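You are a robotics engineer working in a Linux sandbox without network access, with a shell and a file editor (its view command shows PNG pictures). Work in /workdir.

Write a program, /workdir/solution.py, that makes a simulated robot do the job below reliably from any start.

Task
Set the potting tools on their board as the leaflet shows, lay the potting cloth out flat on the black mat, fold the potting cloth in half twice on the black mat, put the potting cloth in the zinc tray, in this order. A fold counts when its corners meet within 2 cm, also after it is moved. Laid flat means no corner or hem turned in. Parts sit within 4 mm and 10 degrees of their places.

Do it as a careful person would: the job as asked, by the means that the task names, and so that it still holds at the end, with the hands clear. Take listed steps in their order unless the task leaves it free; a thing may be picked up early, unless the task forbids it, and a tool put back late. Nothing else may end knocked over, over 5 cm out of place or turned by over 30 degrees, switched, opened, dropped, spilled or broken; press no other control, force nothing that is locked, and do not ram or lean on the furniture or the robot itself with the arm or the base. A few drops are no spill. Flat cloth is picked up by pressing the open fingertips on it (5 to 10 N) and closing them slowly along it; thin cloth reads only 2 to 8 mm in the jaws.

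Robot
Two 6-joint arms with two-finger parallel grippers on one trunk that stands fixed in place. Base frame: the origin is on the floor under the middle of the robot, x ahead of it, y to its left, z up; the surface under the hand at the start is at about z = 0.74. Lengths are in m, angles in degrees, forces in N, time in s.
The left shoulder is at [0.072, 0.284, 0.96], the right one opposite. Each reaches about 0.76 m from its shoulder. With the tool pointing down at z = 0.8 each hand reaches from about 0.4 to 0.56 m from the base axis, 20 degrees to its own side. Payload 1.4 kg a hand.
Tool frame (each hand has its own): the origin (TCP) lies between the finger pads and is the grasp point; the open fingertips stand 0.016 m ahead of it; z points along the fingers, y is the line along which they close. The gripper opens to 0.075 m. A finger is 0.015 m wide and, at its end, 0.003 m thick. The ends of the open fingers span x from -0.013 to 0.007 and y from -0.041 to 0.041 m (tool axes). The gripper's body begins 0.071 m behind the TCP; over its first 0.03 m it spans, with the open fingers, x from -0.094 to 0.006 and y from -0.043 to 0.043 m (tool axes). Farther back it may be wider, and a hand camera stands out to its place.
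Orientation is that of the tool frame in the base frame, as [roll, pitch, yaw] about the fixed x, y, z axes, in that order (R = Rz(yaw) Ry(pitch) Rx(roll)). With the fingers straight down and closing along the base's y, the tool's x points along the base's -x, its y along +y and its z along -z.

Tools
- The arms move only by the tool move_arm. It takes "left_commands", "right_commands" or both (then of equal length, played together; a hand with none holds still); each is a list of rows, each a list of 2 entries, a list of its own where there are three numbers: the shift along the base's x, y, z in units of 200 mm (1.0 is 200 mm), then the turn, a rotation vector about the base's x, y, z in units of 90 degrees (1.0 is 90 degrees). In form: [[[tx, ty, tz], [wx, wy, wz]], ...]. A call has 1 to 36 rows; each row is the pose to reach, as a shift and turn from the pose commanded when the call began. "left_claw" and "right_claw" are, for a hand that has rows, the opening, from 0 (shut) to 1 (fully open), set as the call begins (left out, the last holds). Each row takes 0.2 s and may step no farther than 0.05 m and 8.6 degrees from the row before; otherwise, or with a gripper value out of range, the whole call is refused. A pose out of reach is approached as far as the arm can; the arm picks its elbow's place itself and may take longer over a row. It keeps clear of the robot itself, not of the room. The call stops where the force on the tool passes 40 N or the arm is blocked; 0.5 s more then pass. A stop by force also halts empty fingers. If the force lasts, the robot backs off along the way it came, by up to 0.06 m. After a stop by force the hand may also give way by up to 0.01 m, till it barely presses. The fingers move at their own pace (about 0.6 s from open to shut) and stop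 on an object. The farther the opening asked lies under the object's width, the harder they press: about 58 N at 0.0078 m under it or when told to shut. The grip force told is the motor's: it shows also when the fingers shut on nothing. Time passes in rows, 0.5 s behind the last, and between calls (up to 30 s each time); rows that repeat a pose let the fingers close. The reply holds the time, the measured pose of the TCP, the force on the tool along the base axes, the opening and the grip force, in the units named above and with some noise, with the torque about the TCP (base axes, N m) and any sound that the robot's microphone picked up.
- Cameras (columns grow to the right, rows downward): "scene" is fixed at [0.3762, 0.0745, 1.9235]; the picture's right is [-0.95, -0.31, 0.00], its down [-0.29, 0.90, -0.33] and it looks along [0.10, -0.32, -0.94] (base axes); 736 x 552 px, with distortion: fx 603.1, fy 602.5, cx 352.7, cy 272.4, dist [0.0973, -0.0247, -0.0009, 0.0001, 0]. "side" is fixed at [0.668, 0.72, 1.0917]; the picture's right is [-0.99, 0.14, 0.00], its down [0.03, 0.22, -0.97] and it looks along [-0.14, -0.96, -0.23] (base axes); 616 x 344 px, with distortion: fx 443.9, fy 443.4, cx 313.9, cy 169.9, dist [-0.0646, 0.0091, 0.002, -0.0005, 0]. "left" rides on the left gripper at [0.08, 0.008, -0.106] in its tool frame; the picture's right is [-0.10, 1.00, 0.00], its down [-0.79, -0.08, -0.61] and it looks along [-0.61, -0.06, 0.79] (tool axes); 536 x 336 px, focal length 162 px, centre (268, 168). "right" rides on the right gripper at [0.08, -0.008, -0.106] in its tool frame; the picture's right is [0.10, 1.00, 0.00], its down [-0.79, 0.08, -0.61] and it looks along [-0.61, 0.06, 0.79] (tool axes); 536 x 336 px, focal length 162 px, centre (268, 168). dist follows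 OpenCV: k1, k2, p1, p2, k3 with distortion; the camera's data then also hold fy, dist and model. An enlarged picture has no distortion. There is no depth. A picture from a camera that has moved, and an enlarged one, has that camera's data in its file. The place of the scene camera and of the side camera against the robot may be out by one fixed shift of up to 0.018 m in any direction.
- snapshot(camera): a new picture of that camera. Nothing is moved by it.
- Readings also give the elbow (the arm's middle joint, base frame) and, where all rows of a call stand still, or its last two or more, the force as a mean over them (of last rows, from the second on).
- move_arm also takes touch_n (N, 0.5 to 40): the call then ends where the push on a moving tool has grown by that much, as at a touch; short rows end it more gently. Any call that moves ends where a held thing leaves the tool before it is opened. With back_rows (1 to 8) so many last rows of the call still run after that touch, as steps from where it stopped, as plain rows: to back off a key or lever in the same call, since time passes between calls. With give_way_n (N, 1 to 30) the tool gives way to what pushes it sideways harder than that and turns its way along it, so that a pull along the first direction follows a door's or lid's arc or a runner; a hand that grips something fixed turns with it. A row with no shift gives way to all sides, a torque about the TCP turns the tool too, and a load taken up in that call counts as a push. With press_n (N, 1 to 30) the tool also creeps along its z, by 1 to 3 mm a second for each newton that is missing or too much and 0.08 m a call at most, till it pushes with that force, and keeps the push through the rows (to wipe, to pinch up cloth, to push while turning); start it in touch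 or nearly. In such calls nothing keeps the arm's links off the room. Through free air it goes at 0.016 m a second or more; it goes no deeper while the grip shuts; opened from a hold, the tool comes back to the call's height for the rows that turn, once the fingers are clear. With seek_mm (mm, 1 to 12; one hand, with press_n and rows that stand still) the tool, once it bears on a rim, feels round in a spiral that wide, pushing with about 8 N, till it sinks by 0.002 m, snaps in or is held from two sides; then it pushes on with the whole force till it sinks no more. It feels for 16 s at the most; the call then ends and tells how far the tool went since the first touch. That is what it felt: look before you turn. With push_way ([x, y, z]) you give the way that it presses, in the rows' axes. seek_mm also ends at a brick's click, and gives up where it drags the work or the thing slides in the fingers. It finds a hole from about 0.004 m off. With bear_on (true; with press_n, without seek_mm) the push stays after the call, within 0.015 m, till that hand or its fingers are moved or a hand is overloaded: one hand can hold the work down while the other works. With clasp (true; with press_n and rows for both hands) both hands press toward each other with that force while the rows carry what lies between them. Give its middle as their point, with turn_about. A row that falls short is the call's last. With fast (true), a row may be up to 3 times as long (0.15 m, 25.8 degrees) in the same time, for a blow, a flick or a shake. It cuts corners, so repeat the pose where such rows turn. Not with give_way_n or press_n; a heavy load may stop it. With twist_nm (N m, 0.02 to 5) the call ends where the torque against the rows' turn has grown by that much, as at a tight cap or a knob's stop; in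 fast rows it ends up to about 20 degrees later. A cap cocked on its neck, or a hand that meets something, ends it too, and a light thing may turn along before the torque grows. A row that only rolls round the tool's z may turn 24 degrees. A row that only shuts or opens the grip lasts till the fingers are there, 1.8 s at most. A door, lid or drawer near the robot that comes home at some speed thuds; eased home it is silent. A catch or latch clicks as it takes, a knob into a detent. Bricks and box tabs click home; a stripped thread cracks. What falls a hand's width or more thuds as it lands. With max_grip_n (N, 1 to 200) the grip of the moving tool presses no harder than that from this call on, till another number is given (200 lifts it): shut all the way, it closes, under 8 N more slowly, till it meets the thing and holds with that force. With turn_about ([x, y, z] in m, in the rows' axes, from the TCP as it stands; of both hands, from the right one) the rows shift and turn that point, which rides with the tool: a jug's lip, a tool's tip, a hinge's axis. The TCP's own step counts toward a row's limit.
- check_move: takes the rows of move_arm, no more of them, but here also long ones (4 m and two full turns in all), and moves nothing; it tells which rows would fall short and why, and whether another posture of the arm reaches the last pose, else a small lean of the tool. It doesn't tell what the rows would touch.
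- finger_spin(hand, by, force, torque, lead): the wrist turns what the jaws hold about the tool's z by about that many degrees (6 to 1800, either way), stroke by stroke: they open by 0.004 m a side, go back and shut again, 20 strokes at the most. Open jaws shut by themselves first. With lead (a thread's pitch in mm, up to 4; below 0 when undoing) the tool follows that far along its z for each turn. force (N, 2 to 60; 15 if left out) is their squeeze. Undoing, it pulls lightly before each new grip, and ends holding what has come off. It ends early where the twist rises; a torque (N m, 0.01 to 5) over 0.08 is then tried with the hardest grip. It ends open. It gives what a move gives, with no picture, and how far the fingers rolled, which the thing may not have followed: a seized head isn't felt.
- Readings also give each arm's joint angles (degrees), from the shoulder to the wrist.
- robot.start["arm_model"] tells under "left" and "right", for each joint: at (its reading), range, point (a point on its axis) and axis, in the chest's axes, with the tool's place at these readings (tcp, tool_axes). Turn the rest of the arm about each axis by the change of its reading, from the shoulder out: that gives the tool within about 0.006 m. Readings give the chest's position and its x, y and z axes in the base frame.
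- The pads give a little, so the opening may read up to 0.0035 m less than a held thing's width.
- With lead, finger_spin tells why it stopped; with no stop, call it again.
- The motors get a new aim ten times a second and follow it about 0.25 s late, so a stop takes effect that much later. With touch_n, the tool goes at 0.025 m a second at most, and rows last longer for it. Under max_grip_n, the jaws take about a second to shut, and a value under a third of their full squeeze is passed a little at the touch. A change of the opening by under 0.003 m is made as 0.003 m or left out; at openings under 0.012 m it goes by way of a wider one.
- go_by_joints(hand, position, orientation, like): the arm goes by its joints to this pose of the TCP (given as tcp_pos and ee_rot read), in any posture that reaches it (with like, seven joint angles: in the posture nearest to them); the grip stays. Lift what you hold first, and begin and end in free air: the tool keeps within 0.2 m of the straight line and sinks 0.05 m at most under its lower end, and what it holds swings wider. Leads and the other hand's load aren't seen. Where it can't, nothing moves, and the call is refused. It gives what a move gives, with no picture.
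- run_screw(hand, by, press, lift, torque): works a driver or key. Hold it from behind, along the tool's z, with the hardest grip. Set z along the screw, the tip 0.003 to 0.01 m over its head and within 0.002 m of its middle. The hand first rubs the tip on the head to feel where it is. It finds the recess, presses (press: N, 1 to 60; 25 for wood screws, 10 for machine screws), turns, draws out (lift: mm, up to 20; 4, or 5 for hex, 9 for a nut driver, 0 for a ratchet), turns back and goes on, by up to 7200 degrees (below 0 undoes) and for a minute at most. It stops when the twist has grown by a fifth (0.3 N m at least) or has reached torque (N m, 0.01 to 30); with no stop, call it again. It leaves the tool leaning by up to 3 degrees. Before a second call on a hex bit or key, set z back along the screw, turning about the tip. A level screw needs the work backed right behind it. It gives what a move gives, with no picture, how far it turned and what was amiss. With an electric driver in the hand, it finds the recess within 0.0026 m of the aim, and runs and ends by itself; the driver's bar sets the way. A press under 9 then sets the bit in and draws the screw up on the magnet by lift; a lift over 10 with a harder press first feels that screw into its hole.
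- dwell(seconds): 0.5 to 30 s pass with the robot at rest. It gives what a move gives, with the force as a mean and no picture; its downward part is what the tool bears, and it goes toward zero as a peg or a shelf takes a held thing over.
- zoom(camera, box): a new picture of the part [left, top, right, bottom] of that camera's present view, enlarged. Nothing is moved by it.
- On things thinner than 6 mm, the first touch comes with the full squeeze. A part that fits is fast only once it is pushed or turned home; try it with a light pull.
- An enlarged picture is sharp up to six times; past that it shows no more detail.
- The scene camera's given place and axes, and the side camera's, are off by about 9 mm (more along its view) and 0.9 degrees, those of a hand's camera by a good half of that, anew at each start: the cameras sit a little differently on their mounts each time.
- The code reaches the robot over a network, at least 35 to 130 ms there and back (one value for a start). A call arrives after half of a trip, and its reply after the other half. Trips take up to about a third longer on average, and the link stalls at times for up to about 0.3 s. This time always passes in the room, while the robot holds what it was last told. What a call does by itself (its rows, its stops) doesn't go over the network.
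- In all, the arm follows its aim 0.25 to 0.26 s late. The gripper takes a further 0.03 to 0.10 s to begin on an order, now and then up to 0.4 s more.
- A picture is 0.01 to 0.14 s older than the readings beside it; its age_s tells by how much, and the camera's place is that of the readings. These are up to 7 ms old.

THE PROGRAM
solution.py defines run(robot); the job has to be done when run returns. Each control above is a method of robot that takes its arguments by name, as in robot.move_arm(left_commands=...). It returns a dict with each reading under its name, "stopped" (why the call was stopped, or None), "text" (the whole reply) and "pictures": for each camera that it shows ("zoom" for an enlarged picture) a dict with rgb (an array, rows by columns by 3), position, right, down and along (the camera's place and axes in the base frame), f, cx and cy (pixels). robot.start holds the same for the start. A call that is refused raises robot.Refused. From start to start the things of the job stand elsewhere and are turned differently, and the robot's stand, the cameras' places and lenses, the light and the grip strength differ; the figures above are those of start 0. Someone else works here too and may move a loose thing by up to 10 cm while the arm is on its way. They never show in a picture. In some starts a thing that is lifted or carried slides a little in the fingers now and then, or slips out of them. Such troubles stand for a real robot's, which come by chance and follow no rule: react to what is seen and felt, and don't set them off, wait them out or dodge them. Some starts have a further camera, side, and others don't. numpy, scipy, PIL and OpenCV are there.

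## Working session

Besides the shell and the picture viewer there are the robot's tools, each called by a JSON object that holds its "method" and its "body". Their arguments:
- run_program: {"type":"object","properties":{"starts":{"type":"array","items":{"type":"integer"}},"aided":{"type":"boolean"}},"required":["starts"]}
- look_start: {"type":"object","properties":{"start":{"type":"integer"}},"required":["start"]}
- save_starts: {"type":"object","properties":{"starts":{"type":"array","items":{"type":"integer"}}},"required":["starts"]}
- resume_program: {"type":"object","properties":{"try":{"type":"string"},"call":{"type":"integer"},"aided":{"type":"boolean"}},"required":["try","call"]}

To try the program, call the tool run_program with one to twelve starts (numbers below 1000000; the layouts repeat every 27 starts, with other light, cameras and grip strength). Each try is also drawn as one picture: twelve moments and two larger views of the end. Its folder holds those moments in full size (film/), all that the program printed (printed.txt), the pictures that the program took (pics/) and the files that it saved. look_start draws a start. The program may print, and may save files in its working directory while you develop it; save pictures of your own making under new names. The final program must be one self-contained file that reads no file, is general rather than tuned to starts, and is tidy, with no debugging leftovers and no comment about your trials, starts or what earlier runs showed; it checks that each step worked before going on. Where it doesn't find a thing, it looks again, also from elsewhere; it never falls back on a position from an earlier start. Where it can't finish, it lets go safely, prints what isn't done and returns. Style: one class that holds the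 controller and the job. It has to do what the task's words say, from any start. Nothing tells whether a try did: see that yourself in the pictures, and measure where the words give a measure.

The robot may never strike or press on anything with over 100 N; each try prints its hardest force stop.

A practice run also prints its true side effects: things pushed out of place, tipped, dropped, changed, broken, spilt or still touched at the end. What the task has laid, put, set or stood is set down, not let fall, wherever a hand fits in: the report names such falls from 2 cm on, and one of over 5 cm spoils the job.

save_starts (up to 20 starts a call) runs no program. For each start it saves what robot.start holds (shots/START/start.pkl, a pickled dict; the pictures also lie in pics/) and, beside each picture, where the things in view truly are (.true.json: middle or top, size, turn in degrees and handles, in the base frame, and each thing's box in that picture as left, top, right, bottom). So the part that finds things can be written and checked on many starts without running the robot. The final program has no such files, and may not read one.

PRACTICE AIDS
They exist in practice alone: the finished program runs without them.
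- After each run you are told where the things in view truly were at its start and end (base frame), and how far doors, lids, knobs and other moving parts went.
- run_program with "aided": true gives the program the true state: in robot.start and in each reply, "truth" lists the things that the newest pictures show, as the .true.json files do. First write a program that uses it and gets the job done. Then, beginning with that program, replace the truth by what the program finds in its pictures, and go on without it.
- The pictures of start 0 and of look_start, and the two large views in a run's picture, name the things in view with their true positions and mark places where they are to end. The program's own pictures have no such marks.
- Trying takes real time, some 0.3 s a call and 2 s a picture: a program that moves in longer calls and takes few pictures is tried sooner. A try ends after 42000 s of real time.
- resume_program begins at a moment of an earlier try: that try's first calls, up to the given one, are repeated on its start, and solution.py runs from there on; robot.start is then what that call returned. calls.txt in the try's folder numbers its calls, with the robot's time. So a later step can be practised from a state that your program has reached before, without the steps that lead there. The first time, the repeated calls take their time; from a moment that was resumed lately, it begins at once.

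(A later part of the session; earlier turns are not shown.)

```bash
cd /workdir && cat src/a_geom.py src/c_body.py src/d_space.py src/h_plan.py
```

```text
"""Potting kit: set the tools on their board, spread the cloth, fold it twice, put it in the tray."""
import itertools
import math
from types import SimpleNamespace as NS

import cv2
import numpy as np
from scipy import ndimage, optimize
from scipy.spatial import cKDTree
from scipy.spatial.transform import Rotation

HANDS = ("left", "right")
SIDE = {"left": 1.0, "right": -1.0}
OTHER = {"left": "right", "right": "left"}
UP = np.array([0.0, 0.0, 1.0])


# ---------------------------------------------------------------- geometry

def unit(v):
    v = np.asarray(v, float)
    return v / (np.linalg.norm(v) + 1e-12)


def norm(v):
    return float(np.linalg.norm(v))


def wrap(a):
    return (a + math.pi) % (2 * math.pi) - math.pi


def heading(v):
    return math.atan2(v[1], v[0])


def direction(a):
    return np.array([math.cos(a), math.sin(a)])


def turn(vector):
    return cv2.Rodrigues(np.asarray(vector, float).reshape(3, 1))[0]


def turn_of(R):
    return Rotation.from_matrix(R[:3, :3]).as_rotvec()


def pose(R=None, p=None):
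    T = np.eye(4)
    if R is not None:
        T[:3, :3] = R
    if p is not None:
        T[:3, 3] = p
    return T


def flat_pose(x, y, z, yaw):
    return pose(turn([0, 0, yaw]), [x, y, z])


def inverse(T):
    return pose(T[:3, :3].T, -T[:3, :3].T @ T[:3, 3])


def apply(T, points):
    return np.asarray(points, float) @ T[:3, :3].T + T[:3, 3]


def shifted(T, by):
    return pose(T[:3, :3], T[:3, 3] + np.asarray(by, float))


def blend(A, B, s):
    R = turn(s * turn_of(B[:3, :3] @ A[:3, :3].T)) @ A[:3, :3]
    return pose(R, A[:3, 3] + s * (B[:3, 3] - A[:3, 3]))


def lift_to(xy, z):
    xy = np.asarray(xy, float)[..., :2]
    return np.concatenate([xy, np.broadcast_to(z, xy.shape[:-1])[..., None]], -1)


def hand_axes(yaw, lean=0.0, toward=None):
    """Tool axes with the fingers down and the gripper's back facing yaw, then leaning their tips toward a heading."""
    R = turn([0, 0, yaw]) @ np.diag([-1.0, 1.0, -1.0])
    toward = yaw if toward is None else toward
    return turn(lean * np.array([math.sin(toward), -math.cos(toward), 0.0])) @ R


# ---------------------------------------------------------------- arm kinematics

SHOULDER = {h: np.array([0.06, 0.3 * SIDE[h], 0.96]) for h in HANDS}
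UPPER_ARM, FOREARM, FOREARM_SET = 0.264, math.hypot(0.245, 0.06), math.atan2(0.06, 0.245)
WRIST_LINK, WRIST_IN_TOOL = 0.074, np.array([-0.044, 0.0, -0.1663])
JOINT_LOW = np.radians([-148, -88, 2, -88, 2, -118])
JOINT_HIGH = np.radians([173, 118, 175, 88, 178, 118])


def solve_arm(hand, T):
    """Joint angles for tool poses (... x 4 x 4), and the slack to the nearest limit (radians; below 0 is out of reach)."""
    s = SIDE[hand]
    x, y, z = T[..., :3, 0], T[..., :3, 1], T[..., :3, 2]
    w = T[..., :3, 3] + T[..., :3, :3] @ WRIST_IN_TOOL - SHOULDER[hand]
    swing = np.arctan2(w[..., 1], w[..., 0])
    c, n = np.cos(swing), np.sin(swing)
    z_out, z_side = c * z[..., 0] + n * z[..., 1], c * z[..., 1] - n * z[..., 0]
    pitch = np.arctan2(z_out, z[..., 2]) % (2 * np.pi)
    q5 = np.arccos(np.clip(-s * z_side, -1, 1))
    pivot = np.stack([c * np.cos(pitch), n * np.cos(pitch), -np.sin(pitch)], -1)
    q6 = s * np.arctan2((y * pivot).sum(-1), (x * pivot).sum(-1))
    out = np.hypot(w[..., 0], w[..., 1]) - 0.02 - WRIST_LINK * np.sin(pitch)
    high = w[..., 2] - WRIST_LINK * np.cos(pitch)
    bend_cos = (out ** 2 + high ** 2 - UPPER_ARM ** 2 - FOREARM ** 2) / (2 * UPPER_ARM * FOREARM)
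    bend = np.arccos(np.clip(bend_cos, -1, 1))
    q2 = np.arctan2(out, high) - np.arctan2(FOREARM * np.sin(bend), UPPER_ARM + FOREARM * np.cos(bend))
    q3 = bend + FOREARM_SET
    q = np.stack([-s * swing, q2, q3, pitch - q2 - q3, q5, q6], -1)
    slack = np.minimum(q - JOINT_LOW, JOINT_HIGH - q).min(-1)
    return q, np.minimum(slack, np.where(bend_cos < 1, bend - 0.2, 0.8 - bend_cos))


def arm_joints(hand, q):
    """Shoulder, elbow, forearm end and wrist of an arm at these joint angles (... x 4 x 3)."""
    swing = -SIDE[hand] * q[..., 0]
    angles = np.stack([q[..., 1], q[..., 1] + q[..., 2] - FOREARM_SET, q[..., 1] + q[..., 2] + q[..., 3]], -1)
    lengths = np.array([UPPER_ARM, FOREARM, WRIST_LINK])
    start = np.zeros_like(angles[..., :1])
    out = 0.02 + np.concatenate([start, np.cumsum(lengths * np.sin(angles), -1)], -1)
    high = np.concatenate([start, np.cumsum(lengths * np.cos(angles), -1)], -1)
    return SHOULDER[hand] + np.stack([out * np.cos(swing)[..., None], out * np.sin(swing)[..., None], high], -1)


def tool_pose(hand, q):
    s = SIDE[hand]
    R = (turn([0, 0, -s * q[0]]) @ turn([0, q[1] + q[2] + q[3], 0]) @ turn([-s * q[4], 0, 0]) @ turn([0, q[5], 0])
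         @ turn([s * math.pi / 2, 0, 0]))
    return pose(R, arm_joints(hand, np.asarray(q))[3] - R @ WRIST_IN_TOOL)


def read_pose(reading, hand):
    R = Rotation.from_euler("xyz", reading[hand + "_ee_rot"], degrees=True).as_matrix()
    return pose(R, reading[hand + "_tcp_pos"])


# ---------------------------------------------------------------- cameras

def camera_of(picture):
    axes = np.array([picture["right"], picture["down"], picture["along"]], float).T
    u, _, vt = np.linalg.svd(axes)
    dist = picture.get("dist")
    return NS(T=pose(u @ vt, picture["position"]), rgb=picture.get("rgb"),
              f=np.array([picture["f"], picture.get("fy", picture["f"])], float),
              c=np.array([picture["cx"], picture["cy"]], float) - 0.5,
              dist=np.zeros(5) if dist is None else np.array(dist, float))


def moved_camera(cam, T):
    return NS(**{**vars(cam), "T": T})


def distortion(cam, n):
    k1, k2, p1, p2, k3 = cam.dist[:5]
    x, y = n[..., 0], n[..., 1]
    r2 = np.minimum(x * x + y * y, 1.5)
    k = 1 + r2 * (k1 + r2 * (k2 + r2 * k3))
    return np.stack([x * k + 2 * p1 * x * y + p2 * (r2 + 2 * x * x), y * k + p1 * (r2 + 2 * y * y) + 2 * p2 * x * y], -1)


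def project(cam, points):
    v = (np.asarray(points, float) - cam.T[:3, 3]) @ cam.T[:3, :3]
    n = v[..., :2] / np.maximum(v[..., 2:], 1e-4)
    if cam.dist.any():
        n = distortion(cam, n)
    return n * cam.f + cam.c


def rays(cam, pixels):
    seen = (np.asarray(pixels, float) - cam.c) / cam.f
    n = seen
    if cam.dist.any():
        for _ in range(8):
            n = n + seen - distortion(cam, n)
    return lift_to(n, 1.0) @ cam.T[:3, :3].T


def on_plane(cam, pixels, z):
    d = rays(cam, pixels)
    return cam.T[:3, 3] + d * ((z - cam.T[2, 3]) / d[..., 2])[..., None]


def sample(image, pixels):
    px = np.clip(pixels, -1e4, 1e4).astype(np.float32)
    return cv2.remap(image, px[..., 0], px[..., 1], cv2.INTER_LINEAR, borderMode=cv2.BORDER_CONSTANT)


def in_view(cam, pixels, margin=1):
    h, w = cam.rgb.shape[:2]
    return ((pixels[..., 0] >= margin) & (pixels[..., 0] <= w - 1 - margin)
            & (pixels[..., 1] >= margin) & (pixels[..., 1] <= h - 1 - margin))


# ---------------------------------------------------------------- the robot's own shape and errors

PLATFORM = (np.array([0.04, 0.0, 0.83]), np.array([0.12, 0.43, 0.032]))
PARKED = np.radians([-100, -5, 105, 70, 90, 0])
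FULL_GAP, TIP = 0.075, 0.016
FINGERTIP = np.array([0.0, 0.0, TIP])
# Sections of a finger: height along the tool's z, x of its back edge, and thickness.
FINGER = ((0.016, -0.005, 0.003), (0.008, -0.012, 0.005), (0.0, -0.018, 0.008), (-0.009, -0.028, 0.011),
          (-0.019, -0.042, 0.015), (-0.03, -0.066, 0.018), (-0.047, -0.096, 0.024))


def nominal_mount(hand):
    s = SIDE[hand]
    along, right = unit([-0.6085, -0.0595 * s, 0.7913]), unit([-0.0973 * s, 0.9953, 0.0])
    return pose(np.array([right, np.cross(along, right), along]).T, [0.0792, 0.008 * s - 0.0007, -0.106])


MOUNT = {h: nominal_mount(h) for h in HANDS}
HAND_LENS = {"f": np.array([162.0, 162.0]), "c": np.array([267.5, 167.5]), "dist": np.zeros(5)}
# Spreads of an arm's errors: joint zeros, backlash, sag of joints 2 to 5, its foot, and its camera's turn and shift.
ERROR_SPREAD = np.concatenate([np.radians([2.0] * 6), np.radians([0.1, 0.1, 0.1, 0.25, 0.25, 0.4]),
                               np.radians([2.0, 2.0, 5.0, 4.0]), [0.012, 0.012, 0.008], np.radians([0.6] * 3), [0.004] * 3])
FRICTION_BAND = np.radians([0.35, 1.3, 0.85, 0.55, 0.62, 0.58])


def joint_errors(errors, q, sense):
    """True less read joint angles; sense is the way each joint last moved."""
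    pitch = q[..., 1] + q[..., 2] + q[..., 3]
    hand = 0.14 * np.sin(pitch)
    fore = hand + FOREARM * np.sin(q[..., 1] + q[..., 2] - FOREARM_SET)
    zero = np.zeros_like(hand)
    levers = np.stack([zero, fore + UPPER_ARM * np.sin(q[..., 1]) - 0.35, fore - 0.25, hand, 0.07 * np.cos(q[..., 4]), zero], -1)
    return errors[:6] + errors[6:12] * sense + np.r_[0, errors[12:16], 0] * levers


def true_pose(hand, errors, q, sense):
    return shifted(tool_pose(hand, q + joint_errors(errors, q, sense)), errors[16:19])


def true_mount(hand, errors):
    return nudged(MOUNT[hand], errors[19:25])


def friction_load(q):
    """The shoulder's friction grows with the arm's reach; factors on FRICTION_BAND."""
    reach = UPPER_ARM * math.sin(q[1]) + 0.5 * FOREARM * math.sin(q[1] + q[2] - FOREARM_SET)
    return np.array([1, 0.3 + 2.5 * abs(reach), 1, 1, 1, 1])


def box_corners(middle, half):
    return np.asarray(middle) + np.array(list(itertools.product((-1, 1), repeat=3))) * half


def paint_hull(mask, cam, points):
    """Paints the convex hull of the points that lie in front of the camera."""
    points = points[(points - cam.T[:3, 3]) @ cam.T[:3, 2] > 0.008]
    if len(points) > 2:
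        pixels = np.clip(project(cam, points), -4000, 4000)
        cv2.fillConvexPoly(mask, cv2.convexHull(np.round(pixels).astype(np.int32)), 1)


def hand_blocks(gap):
    """Convex pieces that hold a gripper with this opening, as corner points in its tool frame."""
    fingers = [np.array([[x, s * (gap / 2 + y), z] for z, xs, thick in ((TIP, (-0.013, 0.007), 0.003), (-0.075, (-0.1, 0.007), 0.03))
                         for x in xs for y in (0, thick)]) for s in (1, -1)]
    return fingers + [box_corners([-0.044, 0, -0.087], [0.052, 0.06, 0.018]), box_corners([-0.044, 0, -0.14], [0.04, 0.04, 0.04])]


def cover(cam, mask):
    """Blanks every colour where the mask is set."""
    cam.covered = mask > 0
    cam.tones[cam.covered] = (5.0, 5.0, 0.0)
    cam.maps = {}
    return cam


STIFFNESS = np.array([80.0, 80.0, 80.0, 20.0, 10.0, 10.0])


def give(hand, q):
    """How far a command must lie beyond the fingertips for each newton that they push straight down."""
    tips = np.array([apply(tool_pose(hand, q + d), FINGERTIP) for d in np.vstack([np.zeros(6), 1e-4 * np.eye(6)])])
    J = (tips[1:] - tips[0]) / 1e-4
    return -(J.T / STIFFNESS) @ J @ UP


# ---------------------------------------------------------------- free space

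def solid(T, half, radius=0.0):
    """A box with this pose and half size, grown sideways by a radius; with no width it is a cylinder."""
    return NS(T=T, half=np.asarray(half, float), radius=radius)


def distance_to(s, points):
    d = np.abs((points - s.T[:3, 3]) @ s.T[:3, :3]) - s.half
    x, y, z = d[..., 0], d[..., 1], d[..., 2]
    side = np.hypot(np.maximum(x, 0), np.maximum(y, 0)) + np.minimum(np.maximum(x, y), 0) - s.radius
    return np.hypot(np.maximum(side, 0), np.maximum(z, 0)) + np.minimum(np.maximum(side, z), 0)


def hand_balls(gap):
    """Balls (x, y, z, radius) that fill out a gripper with this opening, its wrist and its camera, in the tool frame."""
    balls = []
    for s, (z, back, thick) in itertools.product((1, -1), FINGER):
        r = thick / 2
        xs = np.linspace(back + r, 0.007 - r, math.ceil((0.007 - back) / max(0.012, thick)) + 1)
        balls += [(x, s * (gap / 2 + r), z - r * (z > 0.01), r) for x in xs]
    balls += [(x, y, -0.073, 0.014) for x in np.linspace(-0.083, -0.005, 4) for y in np.linspace(-0.033, 0.033, 4)]
    balls += [(-0.044, 0, z, 0.033) for z in (-0.1, -0.13)] + [(-0.088, 0, -0.1, 0.02), (*WRIST_IN_TOOL, 0.052)]
    return np.array(balls + [(x, 0, -0.12, 0.013) for x in (0.0, 0.025, 0.05, 0.07)] + [(0.093, 0, -0.117, 0.024)])


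def arm_balls(hand, q):
    """Centres (... x n x 3) and radii of balls along the upper arm, the forearm and the wrist link."""
    joints = arm_joints(hand, q)
    centres = [joints[..., i, :] * (1 - s) + joints[..., i + 1, :] * s
               for i, s in ((0, 0.4), (0, 0.7), (1, 0), (1, 0.2), (1, 0.4), (1, 0.6), (1, 0.8), (2, 0), (2, 0.5))]
    return np.stack(centres, -2), np.array([0.04, 0.04, 0.055, 0.055, 0.05, 0.045, 0.045, 0.045, 0.045])


def placed(T, points):
    """The points under each of the poses (m x n x 3)."""
    return points @ np.swapaxes(T[..., :3, :3], -1, -2) + T[..., None, :3, 3]


def least_distance(solids, centres, radii):
    """For each of m sets of balls, the least distance to any of the solids."""
    least = np.full(len(centres), 0.2)
    middle = centres.mean(1)
    size = np.linalg.norm(centres - middle[:, None], axis=2).max(1) + radii.max()
    for s in solids:
        near = distance_to(s, middle) - size < least
        if near.any():
            least[near] = np.minimum(least[near], (distance_to(s, centres[near]) - radii).min(1))
    return least


# Tool axes for an arm that points along x: every roll, with leans outward and to either side.
STANCES = np.array([turn([side, 0, 0]) @ hand_axes(yaw, lean, 0.0) for yaw in np.radians(np.arange(-112, 113, 14))
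                    for lean in np.radians(np.arange(-24, 101, 8)) for side in np.radians([-22, 0, 22])])


def tip_poses(R, points):
    """Tool poses with these axes that put the fingertips at the points."""
    T = np.tile(np.eye(4), (len(R), 1, 1))
    T[:, :3, :3], T[:, :3, 3] = R, points - R @ FINGERTIP
    return T


def waypoints(corners, spacing):
    """The polylines of one or two hands (hands x corners x 3) cut up in step, and each cut's place among the corners."""
    corners = np.asarray(corners, float)
    parts, places = [], []
    for i in range(corners.shape[1] - 1):
        count = math.ceil(np.linalg.norm(corners[:, i + 1] - corners[:, i], axis=1).max() / spacing + 1e-6)
        s = (np.arange(count) + 1) / count
        parts.append(corners[:, i, None] * (1 - s[:, None]) + corners[:, i + 1, None] * s[:, None])
        places.append(i + s)
    return np.concatenate(parts, 1), np.concatenate(places)

    # ------------------------------------------------------------ keeping clear

    def solids(self, skip=()):
        found = {"platform": [solid(pose(p=PLATFORM[0]), PLATFORM[1])]}
        found["table"] = [solid(pose(p=[0, 0, TABLE_Z - 0.1]), (3, 3, 0.1))]
        found.update(self.furniture())
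        return [s for name, parts in found.items() if name not in skip for s in parts]

    def furniture(self):
        F = self.table_frame()
        found = {"board": [solid(shifted(self.board, -UP * 0.02), (*BOARD_HALF, 0.02))],
                 "tray": [solid(self.tray, (*TRAY_HALF, TRAY_RIM))],
                 "leaflet": [solid(F @ pose(turn([0, 0.55, 0]), [0.38, 0.335, 0.1]), (0.06, 0.25, 0.17))],
                 "wall": [solid(F @ pose(p=[0.97, 0, 0]), (0.5, 3, 3))]}
        found.update(self.dev_things)
        return found

    def clearance(self, hand, T, q, gap, skip=(), load=None):
        """Least distance of an arm, at true tool poses T with angles q, from the things round it and the other arm."""
        balls = hand_balls(gap) if load is None else np.vstack([hand_balls(gap), load])
        centres, solids = placed(T, balls[:, :3]), self.solids(skip)
        links, link_radii = arm_balls(hand, q)
        least = np.minimum(least_distance(solids, centres, balls[:, 3]), least_distance(solids, links, link_radii))
        if OTHER[hand] not in skip:
            other = OTHER[hand]
            theirs = hand_balls(self.gap(other))[::3]
            others, other_radii = arm_balls(other, self.motor_angles(other))
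            others = np.vstack([others, apply(self.where(other), theirs[:, :3]), SHOULDER[other], SHOULDER[other] - 0.06 * UP])
            other_radii = np.r_[other_radii, theirs[:, 3] + 0.01, 0.06, 0.06]
            mine, radii = np.concatenate([centres[:, ::3], links], 1), np.r_[balls[::3, 3] + 0.01, link_radii]
            for centre, radius in zip(others, other_radii):
                least = np.minimum(least, (np.linalg.norm(mine - centre, axis=2) - radii).min(1) - radius)
        foot = solid(pose(p=SHOULDER[hand] - 0.05 * UP), (0, 0, 0.1), 0.055)
        return np.minimum(least, least_distance([foot], centres, balls[:, 3]))

    def pose_quality(self, hand, T, gap, skip=(), load=None):
        """Joint slack and clearance for true tool poses; poses out of reach get no clearance."""
        q, slack = self.angles_for(hand, T)
        room, ok = np.full(len(T), -1.0), slack > 0.02
        if ok.any():
            room[ok] = self.clearance(hand, T[ok], q[ok], gap, skip, load)
        return slack, room

    def way_to(self, hand, goal, gap=0.0, load=None, skip=()):
        """Joint path to these motor angles, by way of a raised posture where the direct way is not clear."""
        start, width = self.motor_angles(hand), max(gap, self.gap(hand))

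        def room(route):
            q = np.concatenate([np.linspace(a, b, int(np.abs(b - a).max() / 0.04) + 2) for a, b in zip(route, route[1:])])
            T = np.array([true_pose(hand, self.errors[hand], x, 0.0) for x in q])
            clear = self.clearance(hand, T, q, width, skip, load)
            from_start, to_goal = (np.linalg.norm(T[:, :3, 3] - T[i, :3, 3], axis=1) for i in (0, -1))
            wanted = np.minimum(0.03, np.minimum(clear[0] - 0.004 + 0.1 * from_start, clear[-1] - 0.004 + 0.1 * to_goal))
            return (clear - wanted).min()

        def raised(q, by):
            return np.clip(q - by * np.array([0, 1.0, 0.2, -0.8, 0, 0]), JOINT_LOW + 0.05, JOINT_HIGH - 0.05)

        def folded(q):
            return np.r_[q[0], PARKED[1:4] - [0.25, 0, 0.25], PARKED[4], q[5]]

        routes = [[start, goal]] + [[start, raised((start + goal) / 2, by), goal] for by in (0.2, 0.45)]
        routes += [[start, raised(start, by), raised(goal, by), goal] for by in (0.2, 0.45)]
        routes += [[start, raised(start, 0.25), folded(start), folded(goal), raised(goal, 0.25), goal]]
        route = next((r for r in routes if room(r) >= 0), None) or max(routes, key=room)
        return [q for a, b in zip(route, route[1:]) for q in self.swing(hand, b, a)]

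    def travel(self, hand, T, gap=None, load=None, skip=(), **options):
        """Takes an arm clear of everything to a tool pose, setting its opening on the way."""
        path = self.way_to(hand, self.angles_for(hand, T)[0], gap or 0.0, load, skip)
        return self.play({hand: path}, None if gap is None else {hand: gap}, free=True, **options)

    def park(self, hands=HANDS):
        """Folds arms out to their sides, clear of the table and of the scene camera's view."""
        hands = [h for h in hands if np.abs(self.motor_angles(h) - PARKED).max() > 0.1]
        if hands:
            self.play({h: self.way_to(h, PARKED) if self.mat is not None else self.swing(h, PARKED) for h in hands}, free=True)

    def arms_apart(self, poses, gap=0.01):
        """Least distance between the two arms at these tool poses (n x 4 x 4 for each)."""
        balls, sets = hand_balls(gap)[::2], []
        for h in HANDS:
            links, radii = arm_balls(h, self.angles_for(h, poses[h])[0])
            sets.append(np.concatenate([placed(poses[h], balls[:, :3]), links], 1))
        radii = np.r_[balls[:, 3] + 0.004, radii]
        return (np.linalg.norm(sets[0][:, :, None] - sets[1][:, None], axis=3) - radii[:, None] - radii).min((1, 2))

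    def tip(self, hand):
        return apply(self.where(hand), FINGERTIP)

    def plan_carry(self, hand, points, start, wishes, gap=0.01):
        """Tool poses, near the wished axes, that lead the fingertips from a start pose through points; and their cost."""
        last = self.angles_for(hand, start)[0][None]
        body = hand_balls(gap)
        body = body[body[:, 2] < -0.005]
        totals, layers = np.zeros(1), []
        for p, wish in zip(points, wishes):
            T = tip_poses(turn([0, 0, heading(p - SHOULDER[hand])]) @ STANCES, p)
            q, slack = self.angles_for(hand, T)
            cost = 0.7 * (1 - T[:, :3, 1] @ wish[:, 1]) + 0.7 * (1 - T[:, :3, 2] @ wish[:, 2]) + 3 * np.maximum(0.2 - slack, 0)
            best = np.argsort(cost + 100 * (slack < 0.04))[:min(250, (slack >= 0.04).sum())]
            if not len(best):
                return None, math.inf
            T, q = T[best], q[best]
            room = self.clearance(hand, T, q, gap, skip=("table", OTHER[hand]))
            room = np.minimum(room, (placed(T, body[:, :3])[..., 2] - body[:, 3]).min(1) - MAT_Z + 0.018)
            cost = cost[best] + 60 * np.maximum(0.028 - room, 0) + 50 * (room < 0.008)
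            steps = totals + 3 * (((q[:, None] - last) * [1, 1, 1, 1, 1, 0.6]) ** 2).sum(2)
            layers.append((T, steps.argmin(1)))
            totals, last = steps.min(1) + cost, q
        k, poses = totals.argmin(), []
        for T, back in layers[::-1]:
            poses.insert(0, T[k])
            k = back[k]
        return poses, float(totals.min())

    def follow(self, plans, step=0.03, **options):
        """Leads one or both hands through their poses in step with each other."""
        last, paths = {h: self.where(h) for h in plans}, {h: [] for h in plans}
        for goals in zip(*plans.values()):
            goals = dict(zip(plans, goals))
            count = max(len(self.line(h, goals[h], step, last[h])) for h in plans)
            for h in plans:
                between = [blend(last[h], goals[h], (i + 1) / count) for i in range(count)]
                tips = np.linspace(apply(last[h], FINGERTIP), apply(goals[h], FINGERTIP), count + 1)[1:]
                paths[h] += list(self.angles_for(h, tip_poses(np.array(between)[:, :3, :3], tips))[0])
            last = goals
        return self.play(paths, **{"free": True, **options})

    def plan_routes(self, starts, routes, axes=None):
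        """Plans the fingertips' polylines from start poses; axes are the wished tool axes at their corners."""
        plans, total = {}, 0.0
        points, at = waypoints([[apply(starts[h], FINGERTIP), *routes[h]] for h in routes], 0.06)
        for h, p in zip(routes, points):
            marks = [pose(R) for R in [starts[h][:3, :3], *(axes[h] if axes else [starts[h][:3, :3]] * len(routes[h]))]]
            wishes = [blend(marks[math.ceil(s) - 1], marks[math.ceil(s)], s - math.ceil(s) + 1)[:3, :3] for s in at]
            plans[h], cost = self.plan_carry(h, p, starts[h], wishes)
            total += cost
        if len(plans) == 2 and total < 50:
            total += 50 * (self.arms_apart({h: np.array(plans[h]) for h in HANDS}).min() < 0.01)
        return plans, total

    def carry(self, routes, axes=None, step=0.03, **options):
        """Leads the fingertips of one or both hands along polylines; returns False if there is no clear way."""
        plans, cost = self.plan_routes({h: self.where(h) for h in routes}, routes, axes)
        if cost < 50:
            self.follow(plans, step, **options)
        return cost < 50
```

```bash
cd /workdir && cat runs/023_start1/dev.txt; cat runs/023_start1/calls.txt | tail -30
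```

```text
restored /workdir/runs/022_start1/ck_41.pkl 0.0006951532750364967
lead [-3.779 -1.46  -6.478]
clock: 89.7|left_tcp_pos: [0.0165, 0.5419, 0.9933]|left_ee_rot: [-179.9, 9.5, -79.7]|left_ft_force: [-0.6, 2.9, 0.3]|left_mean force: [-0.19, 1.8, 0.95]|left_ft_torque: [0.01, 0.02, 0.07]|left_finger_gap: 0.075|left_grip_force: 0.1|left_joint angles: [-100.2, -4.8, 0.0, 105.2, 70.1, 90.0, 0.1]|left_elbow: [0.06, 0.2979, 1.2229]|right_tcp_pos: [0.6178, -0.0618, 0.7646]|right_ee_rot: [174.1, 34.5, 174.9]|right_ft_force: [0.5, 1.3, 1.7]|right_mean force: [-0.8, -0.44, 0.74]|right_ft_torque: [0.02,  ['stopped', 'text', 'clock', 'left_tcp_pos', 'left_ee_rot', 'left_ft_force', 'left_mean force', 'left_ft_torque', 'left_finger_gap', 'left_grip_force', 'left_joint angles', 'left_elbow', 'right_tcp_pos', 'right_ee_rot', 'right_ft_force', 'right_mean force', 'right_ft_torque', 'right_finger_gap', 'right_grip_force', 'right_joint angles', 'right_elbow', "right joints allow a turn about the tool's z of", 'chest position', 'chest axes', 'truth', 'pictures']
right hand would fall short: row 2 (row 2: the arm is stretched; short by 0.367 m and 0.0 degrees; no clear posture reaches the last pose from here)
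gbj dt 1.0 [ 0.003  1.303  1.469 -2.197  0.118 -0.082] clock: 90.7|left_tcp_pos: [0.0165, 0.542, 0.9933]|left_ee_rot: [-179.9, 9.5, -79.7]|left_ft_force: [-0.2, 3.1, 1.3]|left_ft_torque: [0.02, 0.05, 0.02]|left_fing
[-2.782 -1.567  6.977]
[-4.724 -2.588  8.751] [-0.038  1.235  0.963 -0.981  0.018 -0.114]
up80 [ 1.241  0.651 80.497]
gbj dt 0.9 [-0.017  1.637  0.151 -0.613 -0.027 -0.442] clock: 94.3|left_tcp_pos: [0.0165, 0.5419, 0.9933]|left_ee_rot: [-179.9, 9.5, -79.7]|left_ft_force: [-0.6, 2.5, 0.5]|left_ft_torque: [0.01, 0.03, 0.04]|left_fin
[ 1.44   0.553 80.69 ]
   [stop] 51 stopped in row 11 (right hand): the force on the tool changed by as mu
stopped in row 11 (right hand): the force on the tool changed by as much as was asked; the commanded pose now lies on the row's line, as far along as the tool got [-0.561 -0.037 -0.97 ]
gbj dt 0.9 [ 0.018  0.4    0.288 -0.614  0.103  0.216] clock: 101.3|left_tcp_pos: [0.0164, 0.5421, 0.9933]|left_ee_rot: [-180.0, 9.5, -79.7]|left_ft_force: [0.4, -0.6, -0.3]|left_ft_torque: [-0.03, 0.02, 0.02]|left_
[-0.562 -0.233 -0.468]
up80 [ 4.31   1.778 83.165]
lead [-0.482 -1.196 -1.586]
clock: 108.9|left_tcp_pos: [0.0164, 0.5421, 0.9933]|left_ee_rot: [-180.0, 9.5, -79.7]|left_ft_force: [0.0, 0.3, 0.0]|left_mean force: [-0.2, -0.09, -0.02]|left_ft_torque: [0.01, -0.01, 0.01]|left_finger_gap: 0.075|left_grip_force: 0.0|left_joint angles: [-100.2, -4.8, 0.0, 105.2, 70.1, 90.0, 0.1]|left_elbow: [0.06, 0.2979, 1.2229]|right_tcp_pos: [0.3025, -0.0925, 0.7591]|right_ee_rot: [176.9, -3.0, 176.8]|right_ft_force: [2.3, 1.5, 8.9]|right_mean force: [1.1, 0.47, 4.41]|right_ft_torque: [-0.26 ['stopped', 'text', 'clock', 'left_tcp_pos', 'left_ee_rot', 'left_ft_force', 'left_mean force', 'left_ft_torque', 'left_finger_gap', 'left_grip_force', 'left_joint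 angles', 'left_elbow', 'right_tcp_pos', 'right_ee_rot', 'right_ft_force', 'right_mean force', 'right_ft_torque', 'right_finger_gap', 'right_grip_force', 'right_joint angles', 'right_elbow', "right joints allow a turn about the tool's z of", 'chest position', 'chest axes', 'truth', 'pictures']
right hand would fall short: row 2 (row 2: the arm can't take that pose from this posture; short by 0.193 m and 0.0 degrees; no clear posture reaches the last pose from here)
gbj dt 1.0 [-0.105  1.473  0.919 -1.476 -0.181 -0.117] clock: 109.9|left_tcp_pos: [0.0164, 0.5421, 0.9933]|left_ee_rot: [-180.0, 9.5, -79.7]|left_ft_force: [0.1, -1.0, 0.8]|left_ft_torque: [0.03, -0.02, 0.0]|left_fi
[-4.244 -3.103 14.549]
[-5.036 -3.944 16.514] [-0.158  1.316  0.714 -0.749 -0.198 -0.188]
up80 [ 0.774 -1.32  78.626]
gbj dt 0.9 [-0.095  1.211  0.706 -0.626 -0.441 -0.414] clock: 113.4|left_tcp_pos: [0.0164, 0.5421, 0.9933]|left_ee_rot: [-180.0, 9.5, -79.7]|left_ft_force: [-0.5, 0.6, 0.2]|left_ft_torque: [-0.03, 0.01, 0.0]|left_fi
[ 0.253 -1.737 78.758]
   [stop] 63 stopped in row 9 (right hand): the force on the tool changed by as muc
stopped in row 9 (right hand): the force on the tool changed by as much as was asked; the commanded pose now lies on the row's line, as far along as the tool got [-1.427 -1.21   1.954]
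gbj dt 0.9 [-0.032  0.293  0.197 -0.067  0.028  0.174] clock: 119.2|left_tcp_pos: [0.0163, 0.5421, 0.9933]|left_ee_rot: [-180.0, 9.5, -79.7]|left_ft_force: [0.6, 0.2, 0.4]|left_ft_torque: [-0.01, -0.02, 0.02]|left_f
[-1.656 -1.63   2.283]
up80 [ 0.008 -0.072 79.044]
36 66.5 s move_arm
37 66.6 s snapshot
38 69.1 s move_arm
39 69.3 s snapshot
40 76.2 s move_arm
41 79.4 s dwell
42 86.3 s move_arm
43 87.6 s move_arm
44 88.4 s move_arm
45 89.7 s move_arm
46 89.8 s check_move
47 90.7 s go_by_joints
48 91.8 s dwell
49 93.4 s move_arm
50 94.3 s go_by_joints
51 100.4 s move_arm
52 101.3 s go_by_joints
53 102.7 s move_arm
54 105.4 s move_arm
55 106.6 s move_arm
56 107.6 s move_arm
57 108.9 s move_arm
58 109.0 s check_move
59 109.9 s go_by_joints
60 111.1 s dwell
61 112.5 s move_arm
62 113.4 s go_by_joints
63 118.3 s move_arm
64 119.2 s go_by_joints
65 120.6 s move_arm
```

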